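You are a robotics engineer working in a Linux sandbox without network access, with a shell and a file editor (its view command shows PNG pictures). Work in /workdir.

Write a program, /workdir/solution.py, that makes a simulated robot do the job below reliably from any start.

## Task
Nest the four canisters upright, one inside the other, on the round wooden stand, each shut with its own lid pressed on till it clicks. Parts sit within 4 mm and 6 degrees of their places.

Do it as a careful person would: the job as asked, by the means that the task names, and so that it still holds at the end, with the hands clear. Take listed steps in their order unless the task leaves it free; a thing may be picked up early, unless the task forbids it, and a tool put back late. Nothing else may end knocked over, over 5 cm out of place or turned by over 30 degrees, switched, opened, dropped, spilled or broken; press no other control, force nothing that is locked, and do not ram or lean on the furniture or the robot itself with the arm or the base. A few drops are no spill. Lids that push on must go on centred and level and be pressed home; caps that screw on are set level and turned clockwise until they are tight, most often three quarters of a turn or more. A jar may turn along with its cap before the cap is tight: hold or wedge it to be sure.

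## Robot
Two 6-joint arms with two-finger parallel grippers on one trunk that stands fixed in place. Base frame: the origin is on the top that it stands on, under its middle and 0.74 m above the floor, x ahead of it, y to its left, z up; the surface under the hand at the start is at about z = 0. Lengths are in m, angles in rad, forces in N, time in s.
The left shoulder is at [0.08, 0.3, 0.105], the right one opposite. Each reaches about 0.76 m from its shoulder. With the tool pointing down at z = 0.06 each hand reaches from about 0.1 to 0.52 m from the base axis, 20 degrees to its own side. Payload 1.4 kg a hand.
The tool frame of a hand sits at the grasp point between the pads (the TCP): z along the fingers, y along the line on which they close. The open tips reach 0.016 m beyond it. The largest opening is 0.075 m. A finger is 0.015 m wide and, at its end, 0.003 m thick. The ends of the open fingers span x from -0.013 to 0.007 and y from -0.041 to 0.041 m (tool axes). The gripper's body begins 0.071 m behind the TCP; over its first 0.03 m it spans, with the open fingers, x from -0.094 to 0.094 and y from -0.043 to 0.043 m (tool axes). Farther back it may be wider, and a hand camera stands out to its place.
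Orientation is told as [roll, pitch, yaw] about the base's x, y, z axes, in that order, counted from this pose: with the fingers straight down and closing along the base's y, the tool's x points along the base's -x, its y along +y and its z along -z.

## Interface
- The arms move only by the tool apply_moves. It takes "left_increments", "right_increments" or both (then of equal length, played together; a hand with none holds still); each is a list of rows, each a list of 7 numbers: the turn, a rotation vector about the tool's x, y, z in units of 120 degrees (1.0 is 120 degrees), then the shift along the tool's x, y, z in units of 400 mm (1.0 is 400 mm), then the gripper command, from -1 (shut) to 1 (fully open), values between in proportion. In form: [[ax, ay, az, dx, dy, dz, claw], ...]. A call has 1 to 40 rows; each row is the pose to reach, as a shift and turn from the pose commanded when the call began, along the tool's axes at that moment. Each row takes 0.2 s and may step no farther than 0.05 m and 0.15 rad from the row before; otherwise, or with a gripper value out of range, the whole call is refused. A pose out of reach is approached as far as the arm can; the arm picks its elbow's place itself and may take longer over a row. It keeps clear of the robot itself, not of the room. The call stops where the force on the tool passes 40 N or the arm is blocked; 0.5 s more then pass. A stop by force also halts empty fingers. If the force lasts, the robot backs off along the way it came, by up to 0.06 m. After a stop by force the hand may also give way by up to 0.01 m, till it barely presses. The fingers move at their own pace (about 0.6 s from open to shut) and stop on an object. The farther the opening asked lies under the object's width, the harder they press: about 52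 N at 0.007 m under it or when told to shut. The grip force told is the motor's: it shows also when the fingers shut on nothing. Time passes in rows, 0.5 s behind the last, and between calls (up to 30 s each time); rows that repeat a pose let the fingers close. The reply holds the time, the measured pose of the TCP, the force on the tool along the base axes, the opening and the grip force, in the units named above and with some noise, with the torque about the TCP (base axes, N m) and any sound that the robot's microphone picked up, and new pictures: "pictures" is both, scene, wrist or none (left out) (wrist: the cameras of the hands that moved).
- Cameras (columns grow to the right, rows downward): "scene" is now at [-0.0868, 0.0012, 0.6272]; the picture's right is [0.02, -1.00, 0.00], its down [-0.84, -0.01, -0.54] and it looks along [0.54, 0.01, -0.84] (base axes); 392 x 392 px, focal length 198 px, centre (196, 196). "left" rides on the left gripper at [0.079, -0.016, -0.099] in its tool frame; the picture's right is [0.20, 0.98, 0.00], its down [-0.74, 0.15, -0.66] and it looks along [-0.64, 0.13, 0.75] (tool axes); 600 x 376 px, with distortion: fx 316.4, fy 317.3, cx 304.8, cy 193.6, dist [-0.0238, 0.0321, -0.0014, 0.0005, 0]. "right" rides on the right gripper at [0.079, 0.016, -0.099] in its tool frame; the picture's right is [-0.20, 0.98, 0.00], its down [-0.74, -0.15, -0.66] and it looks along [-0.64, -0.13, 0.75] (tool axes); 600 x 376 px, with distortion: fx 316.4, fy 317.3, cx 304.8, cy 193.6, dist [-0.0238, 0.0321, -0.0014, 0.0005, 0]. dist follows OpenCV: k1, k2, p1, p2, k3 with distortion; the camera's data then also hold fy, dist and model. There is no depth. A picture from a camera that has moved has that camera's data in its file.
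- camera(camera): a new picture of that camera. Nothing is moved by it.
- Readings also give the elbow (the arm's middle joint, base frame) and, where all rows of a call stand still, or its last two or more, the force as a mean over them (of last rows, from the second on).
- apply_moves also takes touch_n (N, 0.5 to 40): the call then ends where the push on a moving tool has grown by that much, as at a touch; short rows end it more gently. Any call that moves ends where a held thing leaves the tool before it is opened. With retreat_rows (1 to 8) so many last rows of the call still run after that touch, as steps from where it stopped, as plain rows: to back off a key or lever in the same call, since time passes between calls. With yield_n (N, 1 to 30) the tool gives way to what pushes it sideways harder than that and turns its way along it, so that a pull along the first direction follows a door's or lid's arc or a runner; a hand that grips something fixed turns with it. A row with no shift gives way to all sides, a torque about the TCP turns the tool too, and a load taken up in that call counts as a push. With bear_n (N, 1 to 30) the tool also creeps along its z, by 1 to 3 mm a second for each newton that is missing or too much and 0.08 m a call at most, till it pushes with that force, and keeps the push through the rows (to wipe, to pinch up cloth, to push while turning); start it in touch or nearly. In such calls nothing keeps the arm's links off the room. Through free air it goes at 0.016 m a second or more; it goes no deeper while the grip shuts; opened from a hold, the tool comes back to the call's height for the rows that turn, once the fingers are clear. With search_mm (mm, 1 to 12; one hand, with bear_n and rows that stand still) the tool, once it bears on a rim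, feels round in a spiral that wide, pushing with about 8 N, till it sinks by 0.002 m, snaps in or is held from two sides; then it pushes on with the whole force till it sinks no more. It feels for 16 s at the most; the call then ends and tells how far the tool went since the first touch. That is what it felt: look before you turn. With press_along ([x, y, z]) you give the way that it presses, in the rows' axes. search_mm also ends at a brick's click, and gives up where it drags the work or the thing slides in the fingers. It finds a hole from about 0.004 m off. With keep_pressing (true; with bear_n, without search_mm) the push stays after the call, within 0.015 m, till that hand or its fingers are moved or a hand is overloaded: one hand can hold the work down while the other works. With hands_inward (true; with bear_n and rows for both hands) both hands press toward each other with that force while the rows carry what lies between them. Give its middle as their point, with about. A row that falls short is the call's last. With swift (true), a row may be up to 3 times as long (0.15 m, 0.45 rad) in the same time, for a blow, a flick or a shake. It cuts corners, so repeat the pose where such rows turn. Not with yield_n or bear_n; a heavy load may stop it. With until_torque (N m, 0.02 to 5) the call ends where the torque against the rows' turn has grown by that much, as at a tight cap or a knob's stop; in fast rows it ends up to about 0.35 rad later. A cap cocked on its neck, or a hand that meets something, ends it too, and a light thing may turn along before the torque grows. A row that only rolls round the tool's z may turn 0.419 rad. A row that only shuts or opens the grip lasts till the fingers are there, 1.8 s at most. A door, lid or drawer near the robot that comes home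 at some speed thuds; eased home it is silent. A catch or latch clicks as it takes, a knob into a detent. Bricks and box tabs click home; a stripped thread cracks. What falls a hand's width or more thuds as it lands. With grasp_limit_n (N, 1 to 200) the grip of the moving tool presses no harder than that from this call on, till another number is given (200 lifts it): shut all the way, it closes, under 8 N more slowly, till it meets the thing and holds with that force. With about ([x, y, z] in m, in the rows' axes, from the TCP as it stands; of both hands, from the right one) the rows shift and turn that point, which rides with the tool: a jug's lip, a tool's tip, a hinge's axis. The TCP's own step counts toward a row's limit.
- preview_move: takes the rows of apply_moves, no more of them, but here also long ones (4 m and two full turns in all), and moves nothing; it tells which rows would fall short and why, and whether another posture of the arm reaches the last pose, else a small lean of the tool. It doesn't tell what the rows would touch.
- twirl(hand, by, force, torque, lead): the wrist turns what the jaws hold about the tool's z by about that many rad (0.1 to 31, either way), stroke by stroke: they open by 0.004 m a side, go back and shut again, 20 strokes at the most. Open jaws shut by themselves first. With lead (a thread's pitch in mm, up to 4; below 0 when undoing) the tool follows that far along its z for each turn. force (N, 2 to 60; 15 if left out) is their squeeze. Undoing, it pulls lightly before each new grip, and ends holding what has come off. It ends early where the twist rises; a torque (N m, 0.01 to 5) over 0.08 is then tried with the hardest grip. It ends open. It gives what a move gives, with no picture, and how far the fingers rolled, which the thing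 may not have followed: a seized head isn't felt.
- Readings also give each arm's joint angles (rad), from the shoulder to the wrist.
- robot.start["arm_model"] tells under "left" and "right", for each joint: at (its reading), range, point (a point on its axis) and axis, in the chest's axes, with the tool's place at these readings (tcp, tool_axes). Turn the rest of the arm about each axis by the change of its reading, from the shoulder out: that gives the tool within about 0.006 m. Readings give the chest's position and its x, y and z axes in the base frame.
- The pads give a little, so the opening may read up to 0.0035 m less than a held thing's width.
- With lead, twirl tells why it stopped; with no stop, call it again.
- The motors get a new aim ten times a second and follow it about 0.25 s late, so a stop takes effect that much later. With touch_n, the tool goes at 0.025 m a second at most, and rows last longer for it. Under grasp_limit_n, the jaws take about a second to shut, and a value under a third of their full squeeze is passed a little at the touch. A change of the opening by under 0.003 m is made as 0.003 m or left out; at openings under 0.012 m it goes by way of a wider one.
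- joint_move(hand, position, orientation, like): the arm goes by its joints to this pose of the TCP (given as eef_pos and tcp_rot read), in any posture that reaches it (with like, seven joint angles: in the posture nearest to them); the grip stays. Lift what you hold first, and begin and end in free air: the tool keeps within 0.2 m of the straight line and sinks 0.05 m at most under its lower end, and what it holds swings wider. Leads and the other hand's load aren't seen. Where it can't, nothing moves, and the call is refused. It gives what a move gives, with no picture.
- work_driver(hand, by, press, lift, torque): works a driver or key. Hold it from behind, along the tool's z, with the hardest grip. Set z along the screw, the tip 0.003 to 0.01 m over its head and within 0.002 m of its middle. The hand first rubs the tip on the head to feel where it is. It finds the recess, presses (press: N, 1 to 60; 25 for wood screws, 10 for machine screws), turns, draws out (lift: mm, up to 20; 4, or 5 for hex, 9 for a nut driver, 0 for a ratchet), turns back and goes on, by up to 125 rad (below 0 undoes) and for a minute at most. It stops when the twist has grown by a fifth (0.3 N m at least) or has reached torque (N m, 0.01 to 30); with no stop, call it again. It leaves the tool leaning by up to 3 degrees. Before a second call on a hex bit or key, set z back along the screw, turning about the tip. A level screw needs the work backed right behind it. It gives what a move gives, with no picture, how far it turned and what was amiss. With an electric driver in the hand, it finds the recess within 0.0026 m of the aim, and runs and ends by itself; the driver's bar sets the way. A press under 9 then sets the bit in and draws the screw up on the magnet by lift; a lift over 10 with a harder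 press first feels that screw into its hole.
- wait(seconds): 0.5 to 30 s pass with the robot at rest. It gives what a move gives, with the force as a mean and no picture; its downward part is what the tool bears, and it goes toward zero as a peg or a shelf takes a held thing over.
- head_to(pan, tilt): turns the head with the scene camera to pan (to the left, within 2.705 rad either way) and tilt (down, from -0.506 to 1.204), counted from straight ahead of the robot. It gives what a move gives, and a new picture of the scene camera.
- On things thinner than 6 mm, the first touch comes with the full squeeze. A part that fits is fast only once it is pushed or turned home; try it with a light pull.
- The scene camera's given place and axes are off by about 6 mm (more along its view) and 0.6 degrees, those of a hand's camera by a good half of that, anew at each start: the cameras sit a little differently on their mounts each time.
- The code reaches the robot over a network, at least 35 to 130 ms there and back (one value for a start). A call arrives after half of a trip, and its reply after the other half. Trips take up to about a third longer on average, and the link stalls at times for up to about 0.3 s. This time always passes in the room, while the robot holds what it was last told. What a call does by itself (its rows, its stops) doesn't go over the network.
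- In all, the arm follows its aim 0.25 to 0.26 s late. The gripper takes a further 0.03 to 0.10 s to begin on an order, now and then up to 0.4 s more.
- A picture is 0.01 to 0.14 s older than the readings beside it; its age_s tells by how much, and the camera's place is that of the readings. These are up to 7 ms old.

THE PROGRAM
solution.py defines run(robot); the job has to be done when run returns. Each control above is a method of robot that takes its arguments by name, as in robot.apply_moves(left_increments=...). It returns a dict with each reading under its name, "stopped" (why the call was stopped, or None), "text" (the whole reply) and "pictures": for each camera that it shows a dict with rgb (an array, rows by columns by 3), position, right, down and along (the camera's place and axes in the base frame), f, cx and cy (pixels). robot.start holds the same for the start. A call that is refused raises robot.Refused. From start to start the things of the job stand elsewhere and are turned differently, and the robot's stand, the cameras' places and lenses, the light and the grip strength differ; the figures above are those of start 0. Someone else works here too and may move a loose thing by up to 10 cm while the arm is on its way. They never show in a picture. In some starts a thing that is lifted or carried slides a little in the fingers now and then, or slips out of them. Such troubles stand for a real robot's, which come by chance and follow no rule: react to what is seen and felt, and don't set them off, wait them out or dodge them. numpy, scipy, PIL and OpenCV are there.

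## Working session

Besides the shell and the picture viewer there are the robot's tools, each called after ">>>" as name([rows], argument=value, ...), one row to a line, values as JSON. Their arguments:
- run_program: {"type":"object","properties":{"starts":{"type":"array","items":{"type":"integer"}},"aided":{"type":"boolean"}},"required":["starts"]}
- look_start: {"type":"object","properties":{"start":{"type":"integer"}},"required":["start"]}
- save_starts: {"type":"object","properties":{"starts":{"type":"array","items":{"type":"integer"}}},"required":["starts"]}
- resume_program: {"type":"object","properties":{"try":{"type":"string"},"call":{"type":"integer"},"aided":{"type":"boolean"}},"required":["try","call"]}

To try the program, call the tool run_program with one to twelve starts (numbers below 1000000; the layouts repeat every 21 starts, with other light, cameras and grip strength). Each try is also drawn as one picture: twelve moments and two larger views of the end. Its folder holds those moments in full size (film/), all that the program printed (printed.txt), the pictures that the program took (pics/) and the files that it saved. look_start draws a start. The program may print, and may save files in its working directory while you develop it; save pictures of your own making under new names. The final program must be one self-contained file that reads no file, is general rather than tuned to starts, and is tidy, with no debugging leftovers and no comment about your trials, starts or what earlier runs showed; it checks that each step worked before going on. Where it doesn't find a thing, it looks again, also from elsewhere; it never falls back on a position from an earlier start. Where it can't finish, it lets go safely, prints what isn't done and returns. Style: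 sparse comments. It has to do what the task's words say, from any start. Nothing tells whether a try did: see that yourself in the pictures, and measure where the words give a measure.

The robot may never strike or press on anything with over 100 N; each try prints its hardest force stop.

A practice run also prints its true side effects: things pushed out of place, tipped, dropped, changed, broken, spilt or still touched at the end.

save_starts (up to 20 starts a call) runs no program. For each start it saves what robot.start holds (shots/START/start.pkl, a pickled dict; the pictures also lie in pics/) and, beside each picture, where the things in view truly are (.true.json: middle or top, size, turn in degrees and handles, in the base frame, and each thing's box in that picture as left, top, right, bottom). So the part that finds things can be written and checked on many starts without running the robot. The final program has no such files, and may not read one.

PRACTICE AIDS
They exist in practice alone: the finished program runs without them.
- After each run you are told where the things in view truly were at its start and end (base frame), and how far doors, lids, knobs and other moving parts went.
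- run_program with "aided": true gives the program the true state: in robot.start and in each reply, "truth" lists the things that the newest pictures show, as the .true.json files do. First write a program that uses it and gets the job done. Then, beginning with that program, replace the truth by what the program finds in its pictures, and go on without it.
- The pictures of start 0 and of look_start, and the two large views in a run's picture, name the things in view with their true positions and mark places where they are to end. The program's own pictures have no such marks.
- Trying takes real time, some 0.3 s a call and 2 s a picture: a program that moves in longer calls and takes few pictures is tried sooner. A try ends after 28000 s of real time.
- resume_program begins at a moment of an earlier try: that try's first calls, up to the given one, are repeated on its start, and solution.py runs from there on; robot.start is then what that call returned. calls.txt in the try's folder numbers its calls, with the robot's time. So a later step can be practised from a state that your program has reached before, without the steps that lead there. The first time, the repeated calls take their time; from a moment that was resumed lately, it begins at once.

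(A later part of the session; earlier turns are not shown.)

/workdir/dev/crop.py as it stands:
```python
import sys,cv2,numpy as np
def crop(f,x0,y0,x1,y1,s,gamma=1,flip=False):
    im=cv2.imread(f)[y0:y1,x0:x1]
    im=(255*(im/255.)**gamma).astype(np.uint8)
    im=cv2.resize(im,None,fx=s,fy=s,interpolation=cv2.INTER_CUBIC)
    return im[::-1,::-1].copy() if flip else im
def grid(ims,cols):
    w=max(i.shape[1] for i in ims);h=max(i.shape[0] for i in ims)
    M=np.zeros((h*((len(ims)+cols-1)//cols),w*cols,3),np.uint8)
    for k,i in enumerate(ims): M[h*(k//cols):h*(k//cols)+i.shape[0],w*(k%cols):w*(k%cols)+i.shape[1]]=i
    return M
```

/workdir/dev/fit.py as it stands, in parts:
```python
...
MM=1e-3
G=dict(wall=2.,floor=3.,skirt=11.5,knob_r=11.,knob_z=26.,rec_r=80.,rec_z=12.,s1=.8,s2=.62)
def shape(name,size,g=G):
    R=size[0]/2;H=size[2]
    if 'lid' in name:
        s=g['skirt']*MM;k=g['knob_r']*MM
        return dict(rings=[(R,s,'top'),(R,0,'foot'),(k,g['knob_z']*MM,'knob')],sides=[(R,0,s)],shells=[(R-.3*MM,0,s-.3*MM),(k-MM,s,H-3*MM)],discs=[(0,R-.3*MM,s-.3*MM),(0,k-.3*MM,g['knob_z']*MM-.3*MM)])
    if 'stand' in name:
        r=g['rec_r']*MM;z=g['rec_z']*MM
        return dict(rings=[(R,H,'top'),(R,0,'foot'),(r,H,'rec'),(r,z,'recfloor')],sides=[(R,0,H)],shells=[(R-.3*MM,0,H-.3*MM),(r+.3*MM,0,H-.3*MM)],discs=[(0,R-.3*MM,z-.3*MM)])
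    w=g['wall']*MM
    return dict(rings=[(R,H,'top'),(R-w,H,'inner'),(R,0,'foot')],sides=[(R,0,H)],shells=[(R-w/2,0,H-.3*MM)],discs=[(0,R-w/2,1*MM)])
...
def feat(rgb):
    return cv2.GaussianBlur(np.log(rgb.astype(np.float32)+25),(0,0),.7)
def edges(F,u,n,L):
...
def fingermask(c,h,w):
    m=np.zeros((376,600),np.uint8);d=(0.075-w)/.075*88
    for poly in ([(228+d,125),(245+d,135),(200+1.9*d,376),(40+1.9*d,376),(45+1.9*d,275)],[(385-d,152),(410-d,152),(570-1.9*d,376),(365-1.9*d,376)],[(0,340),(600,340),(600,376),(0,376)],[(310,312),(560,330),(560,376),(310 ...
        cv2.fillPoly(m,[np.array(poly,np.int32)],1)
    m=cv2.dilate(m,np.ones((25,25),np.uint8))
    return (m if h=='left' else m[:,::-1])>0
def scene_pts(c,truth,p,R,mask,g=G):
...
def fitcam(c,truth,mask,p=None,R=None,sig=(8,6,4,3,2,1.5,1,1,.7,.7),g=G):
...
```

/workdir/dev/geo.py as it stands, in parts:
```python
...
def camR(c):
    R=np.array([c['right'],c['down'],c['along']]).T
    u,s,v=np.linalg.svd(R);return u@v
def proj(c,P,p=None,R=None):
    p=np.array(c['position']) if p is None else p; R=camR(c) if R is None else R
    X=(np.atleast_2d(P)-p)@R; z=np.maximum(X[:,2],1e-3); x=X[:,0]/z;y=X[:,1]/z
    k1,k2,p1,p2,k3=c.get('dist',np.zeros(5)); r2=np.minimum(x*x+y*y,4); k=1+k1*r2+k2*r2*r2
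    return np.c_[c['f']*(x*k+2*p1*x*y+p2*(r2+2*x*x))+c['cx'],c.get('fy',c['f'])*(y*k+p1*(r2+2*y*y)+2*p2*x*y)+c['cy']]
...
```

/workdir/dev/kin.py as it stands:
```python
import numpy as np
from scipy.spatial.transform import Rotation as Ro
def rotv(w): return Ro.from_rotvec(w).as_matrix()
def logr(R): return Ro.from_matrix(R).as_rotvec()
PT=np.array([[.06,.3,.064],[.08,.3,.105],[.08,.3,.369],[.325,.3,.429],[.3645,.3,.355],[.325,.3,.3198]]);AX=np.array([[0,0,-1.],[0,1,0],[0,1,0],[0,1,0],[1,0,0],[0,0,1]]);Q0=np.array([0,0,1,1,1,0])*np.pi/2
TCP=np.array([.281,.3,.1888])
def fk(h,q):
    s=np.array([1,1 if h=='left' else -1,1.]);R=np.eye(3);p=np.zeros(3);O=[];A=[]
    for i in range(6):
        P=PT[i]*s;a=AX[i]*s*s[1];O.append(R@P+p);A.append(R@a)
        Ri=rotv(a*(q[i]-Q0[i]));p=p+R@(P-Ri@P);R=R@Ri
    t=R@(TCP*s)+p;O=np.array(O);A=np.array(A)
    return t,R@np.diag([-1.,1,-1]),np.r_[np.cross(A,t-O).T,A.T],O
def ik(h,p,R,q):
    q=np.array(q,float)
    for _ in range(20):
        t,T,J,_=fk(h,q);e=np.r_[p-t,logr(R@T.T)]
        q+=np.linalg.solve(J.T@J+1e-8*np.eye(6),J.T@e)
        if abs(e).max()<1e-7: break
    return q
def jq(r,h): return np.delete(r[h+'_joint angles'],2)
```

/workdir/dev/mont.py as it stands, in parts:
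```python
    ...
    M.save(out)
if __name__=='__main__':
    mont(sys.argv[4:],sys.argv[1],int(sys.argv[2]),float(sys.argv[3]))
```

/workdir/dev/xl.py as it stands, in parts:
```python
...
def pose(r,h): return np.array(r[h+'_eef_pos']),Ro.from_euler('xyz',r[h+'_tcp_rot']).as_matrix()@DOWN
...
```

```bash
cd /workdir/dev; sed -i 's/G=dict(wall=2.,floor=3.,skirt=11.5,knob_r=11.,knob_z=26./G=dict(wall=2.,floor=4.,skirt=12.,knob_r=12.,knob_z=26./' fit.py; cat > t4.py <<'E'
from fit import *
import sys
rng=np.random.default_rng(0)
for s in (0,3,17):
    L=pickle.load(open(f'../runs/007_start{s}/log.pkl','rb'));out=[];hist=[]
    for i,r in enumerate(L[1:]):
        for h,c in r.get('pictures',{}).items():
            m=fingermask(c,h,r[h+'_gripper_width']);tp,tR=pose(r,h);best=None
            for k in range(12 if len(hist)<3 else 3):
                e=np.median(hist[-5:],0) if hist else np.zeros(6)
                if k: e=e+rng.normal(size=6)*np.r_[[.002]*3,[.015]*3]
                p,R,o=fitcam(c,L[0]['truth'],m,c['position']+tR@e[:3],Ro.from_rotvec(tR@e[3:]).as_matrix()@camR(c),sig=(8,6,6,4,4,3,3,2,2,1.5,1,1,.7,.7))
                sc=o['w'].mean()
                if best is None or sc>best[0]: best=(sc,p,R,o)
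            sc,p,R,o=best;e=np.r_[tR.T@(p-c['position']),tR.T@Ro.from_matrix(R@camR(c).T).as_rotvec()];hist.append(e)
            t2=p+R@camR(c).T@(tp-c['position'])
            print(s,i+1,np.round(e[:3]*1e3,1),np.round(np.degrees(e[3:]),2),np.round((t2-tp)*1e3,1),'%.2f'%np.mean(o['w']>.04),len(o['w']),np.round(o['sd'][:3]*1e3,1))
            out.append((i+1,h,p,R,o))
    pickle.dump(out,open(f'fit{s}.pkl','wb'))
E
time python3 t4.py
```

```text
0 4 [-0.6  7.7  9.3] [-2.42  1.42  0.93] [  4.9   9.6 -11.9] 0.70 67 [5.1 5.9 6.8]
0 5 [ 3.6  4.1 -1.9] [-1.17  1.58  0.53] [-2.   7.9 -2.1] 0.80 319 [0.8 1.3 1.5]
0 6 [ 3.7  5.8 -4.2] [-0.98  1.77  0.62] [-2.   9.5 -0.3] 0.86 311 [0.5 0.9 1.2]
0 7 [ 5.2  4.7 -0.1] [-1.18  1.49  1.  ] [-2.2  7.9 -5.5] 0.80 311 [1.  1.3 1.2]
0 8 [ 4.   3.3 -3.1] [-0.54  1.06  0.57] [-5.   4.8  1.2] 0.82 256 [0.7 1.8 1.2]
0 9 [ 3.6  3.6 -4.8] [-0.34  1.44  0.64] [-5.8  4.9  1.1] 0.82 344 [0.6 1.4 1. ]
0 10 [ 3.1  4.5 -3.9] [-0.39  1.35  0.54] [-4.6  5.8  0.5] 0.81 348 [0.5 0.8 0.8]
0 11 [ 4.9  4.5 -2.5] [-0.44  1.41  0.6 ] [-5.7  6.  -2.9] 0.84 334 [0.6 1.5 1. ]
0 12 [0.6 4.3 2.3] [0.18 0.7  0.79] [-2.1  2.7 -3.4] 0.78 295 [0.2 0.6 1. ]
0 13 [6.1 5.2 2.6] [0.27 0.51 0.64] [-6.5  3.2 -4.8] 0.73 306 [1.1 1.6 1.4]
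0 14 [ 3.   2.1 -2.4] [0.15 1.17 0.62] [-5.4  0.4 -0.5] 0.73 386 [0.6 0.8 0.5]
0 15 [5.5 6.  4. ] [0.42 0.77 0.93] [-4.7  3.5 -7.5] 0.76 320 [0.8 1.6 1.1]
0 16 [ 3.5 -1.1 -3.8] [0.45 1.33 0.41] [-4.4 -4.8  1.8] 0.85 376 [0.3 0.2 0.3]
0 17 [ 5.4  1.5 -2.3] [0.72 1.36 0.28] [-6.9 -3.4 -1.3] 0.83 711 [0.4 0.5 0.5]
0 18 [ 5.1  0.9 -2.9] [0.65 1.44 0.  ] [-6.8 -3.5 -0.8] 0.75 422 [0.6 0.5 0.7]
0 19 [ 4.1 -0.9 -2.5] [ 0.3   1.76 -0.02] [-5.3 -4.1 -2.9] 0.82 752 [0.1 0.2 0.2]
0 20 [ 5.  -2.  -3.1] [1.03 1.72 0.2 ] [-2.7 -8.7  0.6] 0.87 357 [0.2 0.2 0.2]
0 21 [ 4.8 -1.4 -2.6] [0.89 1.97 0.12] [-3.4 -7.9 -1.8] 0.88 613 [0.2 0.2 0.3]
0 22 [ 5.   0.4 -2.3] [1.16 2.1  0.19] [-4.5 -7.3 -2.3] 0.78 438 [0.3 0.3 0.3]
0 23 [ 6.7 -2.6 -1.9] [ 0.7   1.93 -0.18] [-3.6 -8.8 -4.8] 0.91 618 [0.2 0.2 0.2]
0 24 [ 7.  -2.2 -2.5] [1.18 2.07 0.25] [ -0.8 -11.6  -0.4] 0.80 280 [0.2 0.3 0.3]
0 25 [ 7.  -0.8 -3.3] [1.28 2.47 0.04] [ -2.3 -11.2  -2.4] 0.85 537 [0.2 0.2 0.3]
0 26 [ 7.6 -2.9 -2.1] [ 0.97  2.5  -0.03] [ -1.1 -12.2  -3.9] 0.83 456 [0.3 0.3 0.3]
0 27 [ 9.5 -2.6 -4.8] [ 1.04  2.48 -0.53] [ -2.6 -13.3  -4.3] 0.90 479 [0.2 0.3 0.2]
0 28 [7.6 1.2 0.2] [-0.37  0.71 -0.04] [-4.1 -7.9 -2. ] 0.77 416 [0.6 0.5 0.5]
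0 29 [ 3.9  2.1 -1.5] [0.17 1.15 0.32] [-5.1 -3.4 -0.7] 0.77 412 [0.2 0.5 0.4]
0 30 [-1.6  9.3 -0.8] [2.27 1.61 0.35] [-0.3  5.1 -0.6] 0.72 292 [0.9 1.5 1.5]
0 31 [1.6 4.  2.2] [1.14 0.49 0.35] [-0.7  2.9 -2.6] 0.77 391 [1.  1.1 0.8]
0 33 [ 4.   3.4 -2.2] [0.63 1.34 0.55] [-6.6 -0.4 -1.1] 0.80 464 [0.4 0.8 0.6]
0 35 [ 3.9  4.2 -2.1] [0.56 1.4  0.24] [-6.9  0.9 -1.3] 0.81 497 [0.4 0.8 0.6]
0 37 [ 3.8  3.7 -2.1] [0.61 1.4  0.4 ] [-6.5  0.1 -1.3] 0.80 511 [0.4 0.7 0.5]
0 39 [ 4.3  4.5 -2.2] [0.57 1.35 0.25] [-7.2  1.  -1.1] 0.80 479 [0.4 0.8 0.6]
0 41 [ 3.9  4.3 -2.1] [0.6  1.43 0.24] [-6.9  0.9 -1.3] 0.80 497 [0.4 0.8 0.5]
0 43 [ 3.8  3.8 -2.3] [0.58 1.36 0.31] [-6.7  0.4 -1. ] 0.79 492 [0.4 0.7 0.5]
0 45 [ 4.1  4.2 -2.4] [0.66 1.34 0.24] [-7.   0.6 -0.9] 0.78 494 [0.4 0.8 0.6]
0 47 [ 4.   3.7 -2.1] [0.55 1.38 0.31] [-6.8  0.3 -1.2] 0.80 484 [0.4 0.8 0.6]
3 4 [3.3 2.6 1.2] [-0.51 -1.92 -1.84] [-4.   4.6  1.6] 0.76 473 [0.7 0.7 0.6]
3 5 [3.7 3.6 0.7] [-0.38 -1.82 -1.65] [-5.   4.6  1.7] 0.74 423 [0.8 0.9 0.4]
3 6 [2.5 7.1 0.4] [ 0.3  -1.43 -1.39] [-5.5  6.6  1.3] 0.75 266 [0.5 0.9 0.3]
3 7 [ 1.7 -2.  -2.1] [-0.8  -1.65 -2.02] [-2.6  0.8  4.4] 0.78 455 [0.8 0.6 0.6]
3 8 [ 5.6 -2.7  3.4] [-1.1  -2.24 -2.23] [-3.1  1.6  0. ] 0.80 470 [0.4 0.5 0.4]
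3 9 [ 6.1 -5.3  2.5] [-1.12 -2.26 -2.47] [-3.1 -0.7  0.3] 0.74 605 [0.4 0.4 0.5]
3 10 [ 6.2 -3.3  2.1] [-0.99 -2.26 -2.35] [-3.7  0.8  0.6] 0.69 367 [0.3 0.3 0.4]
3 11 [ 1.7 -6.6 -1.5] [-1.01 -1.78 -2.61] [-1.1 -1.6  4.1] 0.73 637 [0.3 0.5 0.5]
3 12 [ 8.1 -7.3  3.6] [-1.37 -2.56 -2.34] [-4.8 -1.1  0.3] 0.75 595 [0.4 0.4 0.4]
3 13 [ 8.4 -2.5  2.2] [-0.67 -2.65 -1.73] [-4.6  1.5  0.6] 0.75 420 [0.4 0.6 0.5]
3 14 [ 4.7 -6.1  2.2] [-0.9  -2.38 -2.39] [-1.9 -1.1  1. ] 0.69 239 [0.7 0.7 0.5]
3 15 [ 4.7 -4.4 -1.6] [-0.85 -2.06 -1.93] [-3.7  0.1  3.5] 0.75 446 [0.4 0.5 0.6]
3 16 [ 6.  -7.6  2.9] [-1.15 -2.12 -1.86] [-4.1 -1.4  0.3] 0.68 488 [0.4 0.4 0.4]
3 17 [  1.5 -11.8  -0.7] [-1.51 -1.52 -1.86] [-3.2 -5.8  3.3] 0.79 529 [0.4 0.4 0.5]
3 18 [  5.6 -11.2   0.5] [-1.35 -1.84 -1.69] [-6.  -4.3  1.7] 0.70 337 [0.4 0.6 0.5]
3 19 [  2.2 -10.6  -1.4] [-1.19 -1.81 -1.66] [-4.1 -4.9  4. ] 0.78 589 [0.3 0.4 0.5]
3 20 [  4.7 -13.6   2.2] [-1.76 -1.93 -2.09] [-7.  -3.8  0.9] 0.78 406 [0.6 0.7 0.7]
3 21 [  4.4 -13.5   1.3] [-1.39 -1.94 -2.22] [-7.3 -4.   1.4] 0.74 459 [0.4 0.8 0.7]
3 22 [  7.  -14.3   5.2] [-1.14 -2.68 -1.86] [-8.9 -4.8 -1.7] 0.74 316 [0.4 1.  0.7]
3 23 [  4.  -12.3  -0.7] [-1.24 -1.91 -1.98] [-7.4 -3.   2.9] 0.72 478 [0.3 0.7 0.7]
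3 24 [  2.7 -13.4   3.7] [-1.44 -1.91 -1.92] [-7.4 -3.7 -0.6] 0.78 379 [0.4 0.5 0.7]
3 25 [  0.5 -14.4   0.2] [-1.26 -1.41 -2.08] [-8.  -4.8  2.4] 0.80 362 [0.8 0.6 0.9]
3 26 [  2.4 -19.1   3.8] [-1.73 -1.61 -1.96] [-12.  -6.  -1.] 0.80 363 [0.6 0.6 0.8]
3 27 [  0.8 -13.9  -1.1] [-1.14 -1.5  -2.01] [-8.4 -3.7  3.7] 0.77 370 [0.7 0.5 0.8]
3 28 [ 4.9 -3.3 -0.5] [ 0.67 -1.53 -1.68] [-1.  -3.3  2.4] 0.72 461 [0.5 0.5 0.7]
3 29 [10.  -2.6  4.6] [ 0.14 -3.25 -2.01] [-5.  -1.1 -0.5] 0.78 452 [0.7 0.4 0.5]
3 30 [  6.7 -12.6   3.2] [-2.62 -2.35 -2.02] [-6.2 -1.2  0.5] 0.74 343 [0.7 0.7 0.6]
3 31 [  2.6 -10.9  -0.8] [-2.35 -0.77 -2.13] [-4.6  1.   2.3] 0.76 546 [0.3 0.3 0.4]
3 33 [ 3.  -7.3 -1.1] [-0.96 -1.44 -2.05] [-2.8 -2.1  3. ] 0.72 651 [0.3 0.5 0.3]
3 35 [ 3.3 -8.4 -0.5] [-0.99 -1.57 -1.84] [-3.1 -3.4  2.6] 0.72 655 [0.3 0.5 0.3]
3 37 [ 2.5 -8.1 -1.1] [-0.96 -1.45 -1.79] [-2.5 -3.3  3.2] 0.73 653 [0.3 0.5 0.3]
3 39 [ 3.5 -7.9 -0.7] [-1.   -1.58 -1.84] [-3.1 -2.9  2.8] 0.72 647 [0.3 0.4 0.3]
3 41 [ 2.5 -7.5 -1.4] [-1.01 -1.32 -2.04] [-2.6 -2.3  3.2] 0.72 654 [0.3 0.5 0.3]
3 43 [ 3.1 -7.8 -0.5] [-1.07 -1.59 -2.06] [-2.7 -2.4  2.7] 0.72 650 [0.3 0.5 0.3]
3 45 [ 5.8 -7.3  1.2] [-1.01 -2.1  -1.9 ] [-4.  -1.8  1.3] 0.72 648 [0.3 0.5 0.3]
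3 47 [ 2.7 -7.2 -1.1] [-0.91 -1.44 -2.04] [-2.4 -2.2  3.1] 0.71 652 [0.3 0.5 0.3]
17 4 [ 0.7 -1.  -0.5] [-1.55  1.97  1.79] [-4.1  1.9 -2.9] 0.83 363 [0.8 0.6 0.8]
17 5 [-2.3  4.8 -2.1] [-0.34  2.88  1.72] [-0.5  4.1 -2.6] 0.77 349 [0.8 0.6 0.9]
17 6 [-1.6 -0.7 -3.8] [-1.02  3.1   1.31] [-3.6  1.7 -1.6] 0.74 278 [0.7 0.8 0.8]
17 7 [-3.   5.2 -1.5] [-0.14  3.34  1.92] [ 0.2  3.5 -4.1] 0.77 367 [0.5 0.6 0.8]
17 8 [-1.4 -3.4 -3.5] [-0.9   2.16  1.38] [-3.6 -2.8  0.3] 0.83 418 [0.6 0.6 0.6]
17 9 [-2.1 -0.3 -3.4] [-0.3   2.76  1.52] [-3.4 -1.  -1.1] 0.78 481 [0.7 0.5 0.6]
17 10 [-2.5  0.5 -2.3] [-0.19  2.73  1.58] [-2.6 -0.7 -2. ] 0.79 455 [0.4 0.3 0.5]
17 11 [-2.4  0.3 -2.9] [-0.49  2.79  1.49] [-2.3 -0.2 -2.1] 0.79 489 [0.5 0.5 0.6]
17 12 [-2.8 -1.8 -3.9] [0.19 2.5  1.56] [-1.6 -4.4  0.5] 0.69 469 [0.5 0.4 0.5]
17 13 [-1.9 -0.6 -0.7] [0.42 2.36 1.61] [-1.7 -3.6 -2.9] 0.75 639 [0.4 0.5 0.4]
17 14 [-4.8  0.9 -0.8] [0.59 2.77 1.84] [ 0.3 -2.6 -2.7] 0.75 400 [0.3 0.6 0.4]
17 15 [-0.8 -0.5  2. ] [0.43 2.27 1.44] [-0.9 -3.3 -6. ] 0.72 645 [0.3 0.4 0.4]
17 16 [ 1.  -6.2 -1.5] [0.36 1.76 1.31] [-0.2 -9.6 -1. ] 0.69 427 [0.4 0.5 0.5]
17 17 [-0.5  0.7 -3.4] [1.48 2.54 1.46] [-2.2 -5.4 -0.6] 0.69 453 [1.1 0.5 1.1]
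17 18 [-4.2 -0.2 -3.4] [1.06 3.64 1.76] [-0.3 -5.  -1.7] 0.65 359 [0.4 0.7 0.7]
17 19 [ 0.5 -0.3 -2.3] [1.39 2.53 1.19] [-2.2 -5.9 -2.8] 0.70 454 [0.8 0.5 1.2]
17 20 [ 0.2 -5.8 -3. ] [1.19 2.79 1.58] [  3.2 -10.9  -0.7] 0.65 424 [0.5 0.6 0.5]
17 21 [-2.6 -4.7 -0.8] [1.15 3.38 1.07] [ 3.9 -7.7 -4.1] 0.78 371 [0.5 0.6 0.5]
17 22 [ -0.6 -10.1   0.2] [0.5  3.42 0.42] [  5.3 -11.1  -5.8] 0.80 147 [1.  1.6 1.1]
17 23 [-2.1 -5.7  0.1] [0.97 3.47 0.77] [ 4.7 -7.3 -5.8] 0.81 426 [0.3 0.5 0.4]
17 24 [ 2.4 -6.3 -0.4] [1.5  2.82 1.12] [  5.9 -11.4  -3.2] 0.74 247 [0.6 1.  0.6]
17 25 [ 4.5 -7.4  0.4] [0.96 3.15 1.37] [  5.6 -13.1  -6.7] 0.77 439 [0.8 0.7 0.5]
17 26 [ 3.2 -7.6  0.6] [1.07 3.42 1.43] [  6.4 -12.5  -7. ] 0.68 326 [0.7 0.8 0.7]
17 27 [ 5.6 -8.5 -0.6] [0.82 3.26 0.92] [  5.8 -13.1  -8.2] 0.75 415 [0.9 1.  0.4]
17 28 [  5.7 -11.5  -3.9] [ 1.42  2.26 -1.08] [  9.5 -12.4   1.7] 0.44 448 [0.7 0.5 0.5]
17 29 [  0.7 -16.7  11. ] [ 0.88  2.7  -0.47] [ 10.5 -15.6 -13.9] 0.52 276 [0.5 1.1 0.7]
17 30 [-2.  -1.   1.3] [1.57 1.93 1.25] [-2.4 -4.8 -3.8] 0.70 507 [0.5 0.3 0.6]
17 31 [-5.8  0.5 -4.1] [1.95 2.62 1.26] [-2.4 -4.   0.9] 0.69 293 [0.8 0.8 0.8]
17 33 [-2.2 -3.  -2.2] [0.46 2.75 1.29] [-0.9 -6.1 -2. ] 0.71 432 [0.5 0.4 0.5]
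17 35 [-1.1 -2.2 -0.7] [0.52 2.49 0.92] [-1.4 -5.  -3.3] 0.71 422 [0.5 0.4 0.5]
17 37 [-1.5 -1.8 -1.7] [0.46 2.65 1.01] [-1.5 -4.6 -2.5] 0.71 417 [0.5 0.4 0.5]
17 39 [-1.1 -2.2 -1.7] [0.44 2.59 1.1 ] [-1.8 -5.2 -2.4] 0.71 429 [0.5 0.4 0.5]
17 41 [-1.8 -1.9 -1.8] [0.44 2.75 1.02] [-1.5 -4.7 -2.5] 0.71 416 [0.5 0.4 0.5]
17 43 [-2.2 -2.3 -2. ] [0.43 2.76 1.03] [-1.1 -4.9 -2.2] 0.71 415 [0.5 0.4 0.5]
17 45 [-1.8 -2.5 -1.6] [0.45 2.67 1.09] [-1.1 -5.3 -2.6] 0.69 420 [0.5 0.4 0.5]
17 47 [-1.5 -2.2 -1.7] [0.45 2.64 1.04] [-1.5 -5.  -2.4] 0.72 423 [0.5 0.4 0.5]
real	0m38.483s
user	0m38.184s
sys	0m0.472s
```

```bash
cd /workdir/dev; cat > t5.py <<'E'
from fit import *
from kin import *
import sys
np.set_printoptions(precision=2,suppress=True,linewidth=220)
def basis(h,q,c,mode):
    t,T,J,O=fk(h,q);pc=np.array(c['position']);A=J[3:].T;cols=[];sd=[];nm=[]
    def rot(a,o): return np.r_[np.cross(a,pc-o),a]
    def add(n,v,s): cols.append(v);sd.append(s);nm.append(n)
    for k in range(3): add('bt',np.r_[np.eye(3)[k],0,0,0],.006)
    for k in range(3): add('br',rot(np.eye(3)[k],O[0]*[1,1,0]),.02)
    for k in range(3): add('ct',np.r_[T[:,k],0,0,0],.005)
    for k in range(3): add('cr',rot(T[:,k],pc),.01)
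    for k in range(1,6): add('q%d'%k,rot(A[k],O[k]),.03)
    if 'g' in mode:
        for k in range(6): add('g%d'%k,rot(A[k],O[k])*(q[k]-[0,.3,1.5,1.2,1.57,0][k]),.02)
    if 'f' in mode:
        M=[(O[1]+O[2])/2,(O[2]+O[3])/2,(O[5]+t)/2];m=[1.2,1.,1.1]
        for k,js in((1,(0,1,2)),(2,(1,2)),(3,(2,))): add('f%d'%k,rot(A[k],O[k])*sum(np.cross(M[j]-O[k],[0,0,-9.8*m[j]])@A[k] for j in js),.004)
    if 's' in mode:
        for k in range(4): add('s%d'%k,rot(A[k],O[k])*np.sin(2*q[k]),.005);add('c%d'%k,rot(A[k],O[k])*np.cos(2*q[k]),.005)
    if 'l' in mode:
        for k in(1,2): add('l%d'%k,np.r_[(O[k+1]-O[k]),0,0,0],.01)
        add('tw',rot((O[2]-O[1])/.264,O[1]),.01);add('tw',rot((O[3]-O[2])/.25,O[2]),.01);add('tw',rot(np.cross(A[0],A[1]),O[1]),.01)
    return np.array(cols).T,np.array(sd),nm
def ba(s,mode,resid=(.0002,.0005),g=G,show=False):
    L=pickle.load(open(f'../runs/007_start{s}/log.pkl','rb'));V=pickle.load(open(f'fit{s}.pkl','rb'))
    truth=[dict(t) for t in L[0]['truth']];C0=np.array([t['centre'][:2] for t in truth]);vs=[]
    for i,h,p,R,o in V:
        r=L[i];c=dict(r['pictures'][h]);q=ik(h,*pose(r,h),jq(r,h));B,sd,nm=basis(h,q,c,mode)
        vs.append(dict(i=i,c=c,B=B,p=p,R=R,F=feat(c['rgb']),m=fingermask(c,h,r[h+'_gripper_width']),K0=(c['f'],c['fy'],c['cx'],c['cy']),q=q))
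    nb=len(sd);N=nb+18+3;x=np.zeros(N);SD=np.r_[sd,[.0003]*18,[.01,2,2] if 'k' in mode else [1e-9]*3]
    for it,sg in enumerate((2,3,3,2,2,1.5,1,1,.7,.7,.7)):
        H=np.diag(1/SD**2);b=-x/SD**2;W=np.diag(1/np.repeat(resid,3)**2)
        for k,t in enumerate(truth): t['centre']=list(C0[k]+x[nb+2*k:nb+2*k+2])+[0]
        for v in vs:
            c=v['c'];f,fy,cx,cy=v['K0'];c['f']=f*(1+x[-3]);c['fy']=fy*(1+x[-3]);c['cx']=cx+x[-2];c['cy']=cy+x[-1];p,R=v['p'],v['R']
            P,K,I,u,n=scene_pts(c,truth,p,R,v['m'],g);pos,st=edges(v['F'],u,n,max(3,2.5*sg))
            sc=st/(st+.08)*np.exp(-.5*(pos/sg)**2);j=sc.argmax(1);ar=np.arange(len(j));d=pos[ar,j];w=sc[ar,j]*np.where((K=='foot'),.02,1)*np.where(np.isin(K,['knob','recfloor']),.1,1)
            X=(P-p)@R;a=np.c_[n*c['f']/X[:,2:],-(n*X[:,:2]).sum(1)*c['f']/X[:,2]**2]@R.T
            Jc=np.c_[-a,np.cross(a,P-p)];Jx=np.zeros((len(d),N));Jx[ar,nb+2*I]=a[:,0];Jx[ar,nb+2*I+1]=a[:,1];Jx[:,-3]=(n*(u-[cx,cy])).sum(1);Jx[:,-2:]=n
            e=np.r_[p-c['position'],logr(R@camR(c).T)]-v['B']@x[:nb];Bf=np.c_[v['B'],np.zeros((6,N-nb))]
            Hcc=Jc.T@(w[:,None]*Jc)+W;Hcx=Jc.T@(w[:,None]*Jx)-W@Bf;bc=Jc.T@(w*d)-W@e;iH=np.linalg.inv(Hcc)
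            H+=Jx.T@(w[:,None]*Jx)+Bf.T@W@Bf-Hcx.T@iH@Hcx;b+=Jx.T@(w*d)+Bf.T@W@e-Hcx.T@iH@bc
            v.update(iH=iH,Hcx=Hcx,bc=bc,e=e,o=dict(P=P,K=K,I=I,u=u,n=n,d=d,w=w,a=a,sc=sc[ar,j]))
        dx=np.linalg.solve(H,b);x+=dx
        for v in vs:
            dc=v['iH']@(v['bc']-v['Hcx']@dx);v['p']=v['p']+dc[:3];v['R']=rotv(dc[3:])@v['R']
    E=np.array([v['e'] for v in vs])*1e3
    print(s,mode,'score %.4f'%np.mean(np.concatenate([v['o']['sc'] for v in vs])),'resid rms',E.std(0),'K',x[-3:]*[100,1,1])
    if show: print('  ',' '.join('%s %.1f'%(n,a*1e3) for n,a in zip(nm,x)))
    return vs,truth
if __name__=='__main__':
    for s in (0,3,17):
        for mode in ('','k','f','g','l','s','fgls','fglsk'): ba(s,mode,show=mode in('','f','g','fgls'))
E
time python3 t5.py
```

```text
0  score 0.4656 resid rms [0.16 0.26 0.14 0.39 0.4  0.72] K [-0.  0.  0.]
   bt 11.2 bt -2.4 bt -3.6 br 0.1 br -27.8 br 2.7 ct 4.4 ct 2.4 ct -4.9 cr 5.5 cr -0.6 cr -0.3 q1 20.1 q2 6.5 q3 26.8 q4 -6.6 q5 8.5
0 k score 0.4655 resid rms [0.16 0.26 0.14 0.41 0.39 0.72] K [-0.16  0.25  0.46]
0 f score 0.4693 resid rms [0.14 0.26 0.12 0.36 0.33 0.74] K [-0.  0.  0.]
   bt 11.4 bt -2.5 bt -0.3 br 0.1 br -27.1 br 2.4 ct 3.2 ct 2.6 ct -1.1 cr 6.1 cr 2.5 cr -0.5 q1 4.8 q2 4.6 q3 24.9 q4 -7.1 q5 8.3 f1 1.2 f2 2.4 f3 4.1
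0 g score 0.4684 resid rms [0.14 0.26 0.13 0.37 0.33 0.73] K [-0.  0.  0.]
   bt 11.4 bt -2.5 bt -1.3 br 0.2 br -27.2 br 2.7 ct 3.4 ct 2.6 ct -1.9 cr 6.3 cr 1.6 cr -0.1 q1 12.3 q2 12.8 q3 27.9 q4 -7.3 q5 8.0 g0 -0.3 g1 2.2 g2 -3.9 g3 -13.0 g4 4.0 g5 -1.6
0 l score 0.4663 resid rms [0.14 0.26 0.14 0.37 0.38 0.66] K [-0.  0.  0.]
0 s score 0.4686 resid rms [0.14 0.25 0.12 0.36 0.29 0.71] K [-0.  0.  0.]
0 fgls score 0.4718 resid rms [0.12 0.23 0.09 0.31 0.25 0.67] K [-0.  0.  0.]
   bt 10.8 bt -2.6 bt -1.7 br 0.2 br -28.1 br 7.8 ct 3.5 ct 3.3 ct -0.7 cr 8.0 cr 1.6 cr -0.7 q1 -10.1 q2 -0.3 q3 33.7 q4 -10.7 q5 9.7 g0 -5.1 g1 -5.6 g2 -0.9 g3 -2.6 g4 5.5 g5 -2.2 f1 2.6 f2 2.5 f3 3.1 s0 3.2 c0 -0.4 s1 -1.3 c1 6.5 s2 -0.4 c2 0.2 s3 0.4 c3 0.4 l1 -1.3 l2 7.6 tw -2.6 tw -6.5 tw -4.8
0 fglsk score 0.4719 resid rms [0.12 0.23 0.09 0.31 0.25 0.67] K [0.1  0.06 0.62]
3  score 0.3884 resid rms [0.14 0.25 0.15 0.29 0.35 0.65] K [ 0. -0. -0.]
   bt -9.3 bt 2.2 bt 1.5 br -0.4 br -11.3 br -6.6 ct 3.0 ct -1.8 ct -0.5 cr -5.6 cr 0.8 cr -3.5 q1 17.1 q2 -8.3 q3 -32.6 q4 12.1 q5 38.8
3 k score 0.3911 resid rms [0.16 0.24 0.16 0.28 0.3  0.63] K [-1.01 -0.15 -2.97]
3 f score 0.3908 resid rms [0.14 0.24 0.15 0.29 0.4  0.64] K [ 0. -0. -0.]
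   bt -9.4 bt 2.1 bt 3.7 br -0.3 br -11.3 br -6.9 ct 2.7 ct -1.7 ct 3.6 cr -5.2 cr 1.4 cr -3.8 q1 13.7 q2 -19.4 q3 -25.9 q4 12.7 q5 39.0 f1 0.2 f2 1.5 f3 3.6
3 g score 0.3927 resid rms [0.15 0.24 0.14 0.31 0.38 0.64] K [ 0. -0. -0.]
   bt -8.3 bt 2.0 bt -1.2 br -0.0 br -9.8 br -6.7 ct 2.2 ct -1.7 ct 7.5 cr -6.2 cr 2.4 cr -3.9 q1 12.8 q2 -46.2 q3 11.7 q4 11.7 q5 39.1 g0 2.6 g1 9.1 g2 4.2 g3 -20.3 g4 -11.8 g5 -2.9
3 l score 0.3889 resid rms [0.15 0.24 0.14 0.28 0.35 0.65] K [ 0. -0. -0.]
3 s score 0.3944 resid rms [0.16 0.23 0.14 0.33 0.34 0.61] K [ 0. -0. -0.]
3 fgls score 0.3942 resid rms [0.16 0.22 0.12 0.31 0.3  0.57] K [ 0.  0. -0.]
   bt -8.1 bt 2.0 bt -0.8 br 0.1 br -10.1 br -9.0 ct 2.6 ct -2.1 ct 7.6 cr -6.9 cr 1.5 cr -4.0 q1 -12.4 q2 -34.1 q3 3.0 q4 4.0 q5 40.2 g0 -5.4 g1 0.4 g2 0.9 g3 -13.9 g4 -11.6 g5 -2.7 f1 2.7 f2 -0.5 f3 1.8 s0 5.7 c0 -2.6 s1 -2.9 c1 8.2 s2 -2.1 c2 0.9 s3 3.5 c3 -1.8 l1 1.7 l2 4.3 tw -0.7 tw 8.3 tw -1.3
3 fglsk score 0.3945 resid rms [0.16 0.23 0.12 0.29 0.27 0.59] K [-0.27 -0.17 -2.39]
17  score 0.3559 resid rms [0.14 0.33 0.11 0.41 0.29 0.79] K [ 0. -0. -0.]
   bt 11.1 bt -0.7 bt -2.3 br -2.3 br -27.9 br 0.8 ct 1.8 ct -4.2 ct -1.3 cr 3.1 cr 4.6 cr 4.6 q1 32.1 q2 -5.5 q3 40.0 q4 -3.6 q5 21.5
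17 k score 0.3622 resid rms [0.15 0.34 0.1  0.45 0.28 0.8 ] K [-0.51 -1.79 -3.17]
17 f score 0.3574 resid rms [0.15 0.32 0.1  0.38 0.28 0.77] K [ 0. -0. -0.]
   bt 11.0 bt -0.8 bt 0.7 br -1.9 br -28.3 br 0.3 ct 1.6 ct -4.0 ct 4.7 cr 2.7 cr 4.6 cr 4.5 q1 27.0 q2 -26.4 q3 49.9 q4 -3.3 q5 21.0 f1 0.4 f2 3.4 f3 3.5
17 g score 0.3568 resid rms [0.14 0.32 0.1  0.39 0.28 0.77] K [ 0. -0. -0.]
   bt 11.6 bt -0.6 bt -3.5 br -2.4 br -27.3 br 0.6 ct 1.6 ct -4.2 ct 3.1 cr 2.9 cr 3.8 cr 4.5 q1 29.5 q2 -24.8 q3 63.0 q4 -3.4 q5 21.7 g0 1.5 g1 0.5 g2 -0.2 g3 -10.4 g4 13.7 g5 2.2
17 l score 0.3574 resid rms [0.15 0.32 0.1  0.39 0.27 0.73] K [ 0. -0. -0.]
17 s score 0.3592 resid rms [0.15 0.3  0.1  0.38 0.28 0.73] K [ 0. -0. -0.]
17 fgls score 0.3601 resid rms [0.15 0.28 0.1  0.35 0.27 0.7 ] K [ 0. -0. -0.]
   bt 11.7 bt -0.6 bt -0.2 br -2.6 br -28.6 br -0.9 ct 1.0 ct -3.8 ct 1.9 cr 3.5 cr 6.5 cr 4.3 q1 2.4 q2 -2.6 q3 33.4 q4 -10.1 q5 22.6 g0 -3.7 g1 -11.5 g2 -2.5 g3 2.0 g4 3.2 g5 1.2 f1 2.7 f2 3.6 f3 1.9 s0 4.8 c0 0.8 s1 -0.2 c1 -2.0 s2 0.3 c2 -3.7 s3 0.7 c3 -1.4 l1 5.2 l2 9.0 tw 0.5 tw -5.5 tw 0.7
17 fglsk score 0.3682 resid rms [0.15 0.29 0.11 0.38 0.28 0.69] K [-0.12 -1.85 -3.97]
real	0m57.930s
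user	1m36.462s
sys	0m0.360s
```

```bash
cd /workdir/dev; cat > t6.py <<'E'
from t5 import *
from crop import grid
acc={};prof={}
for s in (0,3,17):
    vs,truth=ba(s,'fglk',resid=(.0003,.001))
    pickle.dump(([{k:v[k] for k in('i','c','p','R','m')} for v in vs],truth),open(f'ba{s}.pkl','wb'))
    for v in vs:
        o=v['o'];C=np.array([t['centre'] for t in truth])[o['I']];rad=(o['P']-C)*[1,1,0];rad/=np.linalg.norm(rad,axis=1)[:,None]
        A=np.c_[(o['a']*rad).sum(1),o['a'][:,2]]*1e-3
        for k in range(len(A)):
            nm=truth[o['I'][k]]['name'];ty='lid' if 'lid' in nm else 'stand' if 'stand' in nm else 'can'
            acc.setdefault((ty,o['K'][k],s),[]).append([*A[k],o['d'][k],o['sc'][k]])
for k in sorted(acc):
    a=np.array(acc[k]);w=a[:,3];x=np.linalg.solve(a[:,:2].T@(w[:,None]*a[:,:2])+.01*np.eye(2),a[:,:2].T@(w*a[:,2]))
    print(k,len(a),'dr,dz mm',x,'score %.2f'%w.mean())
E
python3 t6.py; cat > t7.py <<'E'
from t5 import *
from crop import grid
# unwrap lid tops and stand onto their planes to read off the ring radii
vs,truth=pickle.load(open('ba0.pkl','rb'));ims=[]
for ti,z in((5,.012),(6,.012),(7,.012),(8,.012),(0,.022),(2,.096),(1,.123)):
    t=truth[ti];rows=[]
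    R=t['size'][0]/2;rr=np.arange(0,.11,.0001);tot=np.zeros(len(rr)-4);cnt=1e-9
    for v in vs:
        for a in np.arange(0,6.28,.1):
            P=np.c_[t['centre'][0]+rr*np.cos(a),t['centre'][1]+rr*np.sin(a),0*rr+z];u=proj(v['c'],P,v['p'],v['R'])-.5
            ok=(u[:,0]>2)&(u[:,0]<597)&(u[:,1]>2)&(u[:,1]<373);ok[ok]=~v['m'][u[ok,1].astype(int),u[ok,0].astype(int)]
            if not ok.any(): continue
            sp=np.r_[np.linalg.norm(np.diff(u,axis=0),axis=1),0];ok&=sp>.09
            f=cv2.remap(v['c']['rgb'].astype(np.float32),u[None,:,0].astype(np.float32),u[None,:,1].astype(np.float32),cv2.INTER_CUBIC)[0]
            g=np.abs(np.log(f[4:]+25)-np.log(f[:-4]+25)).mean(1);tot+=np.minimum(g,.03)*ok[2:-2];cnt=cnt+ok[2:-2]
    g=cv2.GaussianBlur((tot/cnt)[None],(0,0),2)[0];pk=[i for i in range(5,len(g)-5) if g[i]==g[i-5:i+6].max() and g[i]>1.25*np.median(g[max(0,i-60):i+60])]
    print(t['name'],R,[(round(float(rr[i+2])*1e3,1),round(float(g[i])*1e3,1)) for i in pk])
E
python3 t7.py
```

```text
0 fglk score 0.4793 resid rms [0.15 0.26 0.14 0.53 0.52 1.23] K [0.13 0.09 0.65]
3 fglk score 0.4009 resid rms [0.21 0.28 0.19 0.56 0.64 1.4 ] K [ 0.3  -0.27 -1.22]
17 fglk score 0.3759 resid rms [0.26 0.39 0.18 0.89 0.8  1.65] K [-0.42 -1.63 -4.51]
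('can', np.str_('foot'), 0) 1064 dr,dz mm [-0.01  0.05] score 0.17
('can', np.str_('foot'), 3) 2480 dr,dz mm [-0.22 -0.24] score 0.13
('can', np.str_('foot'), 17) 2109 dr,dz mm [-0.25 -0.26] score 0.14
('can', np.str_('inner'), 0) 1921 dr,dz mm [-0.03  0.26] score 0.65
('can', np.str_('inner'), 3) 3236 dr,dz mm [0.04 0.21] score 0.63
('can', np.str_('inner'), 17) 2155 dr,dz mm [0.07 0.34] score 0.58
('can', np.str_('side'), 0) 576 dr,dz mm [-0.36  0.22] score 0.22
('can', np.str_('side'), 3) 1581 dr,dz mm [-0.35 -4.85] score 0.33
('can', np.str_('side'), 17) 1319 dr,dz mm [-0.28 -1.32] score 0.39
('can', np.str_('top'), 0) 1927 dr,dz mm [ 0.06 -0.28] score 0.56
('can', np.str_('top'), 3) 3216 dr,dz mm [-0.18 -0.25] score 0.47
('can', np.str_('top'), 17) 2178 dr,dz mm [-0.07 -0.34] score 0.44
('lid', np.str_('foot'), 0) 1629 dr,dz mm [0.22 0.64] score 0.47
('lid', np.str_('foot'), 3) 709 dr,dz mm [0.26 0.85] score 0.45
('lid', np.str_('foot'), 17) 698 dr,dz mm [0.32 0.77] score 0.42
('lid', np.str_('knob'), 0) 1108 dr,dz mm [0.35 1.39] score 0.19
('lid', np.str_('knob'), 3) 538 dr,dz mm [0.12 1.19] score 0.20
('lid', np.str_('knob'), 17) 593 dr,dz mm [0.18 0.96] score 0.19
('lid', np.str_('side'), 0) 287 dr,dz mm [0.07 1.04] score 0.60
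('lid', np.str_('side'), 3) 176 dr,dz mm [0.1  1.69] score 0.53
('lid', np.str_('side'), 17) 134 dr,dz mm [ 0.07 -1.17] score 0.50
('lid', np.str_('top'), 0) 3315 dr,dz mm [-0.17 -0.04] score 0.68
('lid', np.str_('top'), 3) 1845 dr,dz mm [-0.2   0.01] score 0.63
('lid', np.str_('top'), 17) 1607 dr,dz mm [-0.16  0.  ] score 0.58
('stand', np.str_('foot'), 0) 559 dr,dz mm [0.1  0.55] score 0.15
('stand', np.str_('foot'), 3) 207 dr,dz mm [-0.16 -0.37] score 0.08
('stand', np.str_('foot'), 17) 225 dr,dz mm [-0.18 -0.56] score 0.13
('stand', np.str_('rec'), 0) 1036 dr,dz mm [0.04 0.49] score 0.48
('stand', np.str_('rec'), 3) 1280 dr,dz mm [0.13 0.32] score 0.39
('stand', np.str_('rec'), 17) 1342 dr,dz mm [0.02 0.3 ] score 0.37
('stand', np.str_('recfloor'), 0) 525 dr,dz mm [ 0.47 -1.49] score 0.25
('stand', np.str_('recfloor'), 3) 989 dr,dz mm [0.03 0.05] score 0.14
('stand', np.str_('recfloor'), 17) 1043 dr,dz mm [ 0.01 -0.19] score 0.15
('stand', np.str_('side'), 0) 120 dr,dz mm [-0.5   0.06] score 0.15
('stand', np.str_('side'), 3) 121 dr,dz mm [-0.52 -0.95] score 0.08
('stand', np.str_('side'), 17) 124 dr,dz mm [-0.35 -0.59] score 0.29
('stand', np.str_('top'), 0) 1043 dr,dz mm [-0.4 -0.8] score 0.47
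('stand', np.str_('top'), 3) 1167 dr,dz mm [-0.36 -0.62] score 0.22
('stand', np.str_('top'), 17) 1206 dr,dz mm [-0.2 -0.5] score 0.32
large canister lid 0.082 [(109.1, 3.8)]
medium canister lid 0.066 []
small canister lid 0.05 [(9.8, 19.0), (12.7, 19.7), (49.4, 26.5)]
tiny canister lid 0.034 [(3.0, 11.3), (4.2, 6.8), (5.5, 6.3), (6.4, 5.8), (69.9, 3.2), (74.1, 2.6)]
wooden stand 0.098 [(79.7, 26.0), (97.3, 24.8)]
sugar canister 0.062 [(2.3, 12.3), (59.9, 29.9), (62.1, 29.9)]
flour canister 0.078 [(76.1, 29.7), (78.2, 29.8)]/workdir/dev/t7.py:15: RuntimeWarning: invalid value encountered in log
  g=np.abs(np.log(f[4:]+25)-np.log(f[:-4]+25)).mean(1);tot+=np.minimum(g,.03)*ok[2:-2];cnt=cnt+ok[2:-2]
```

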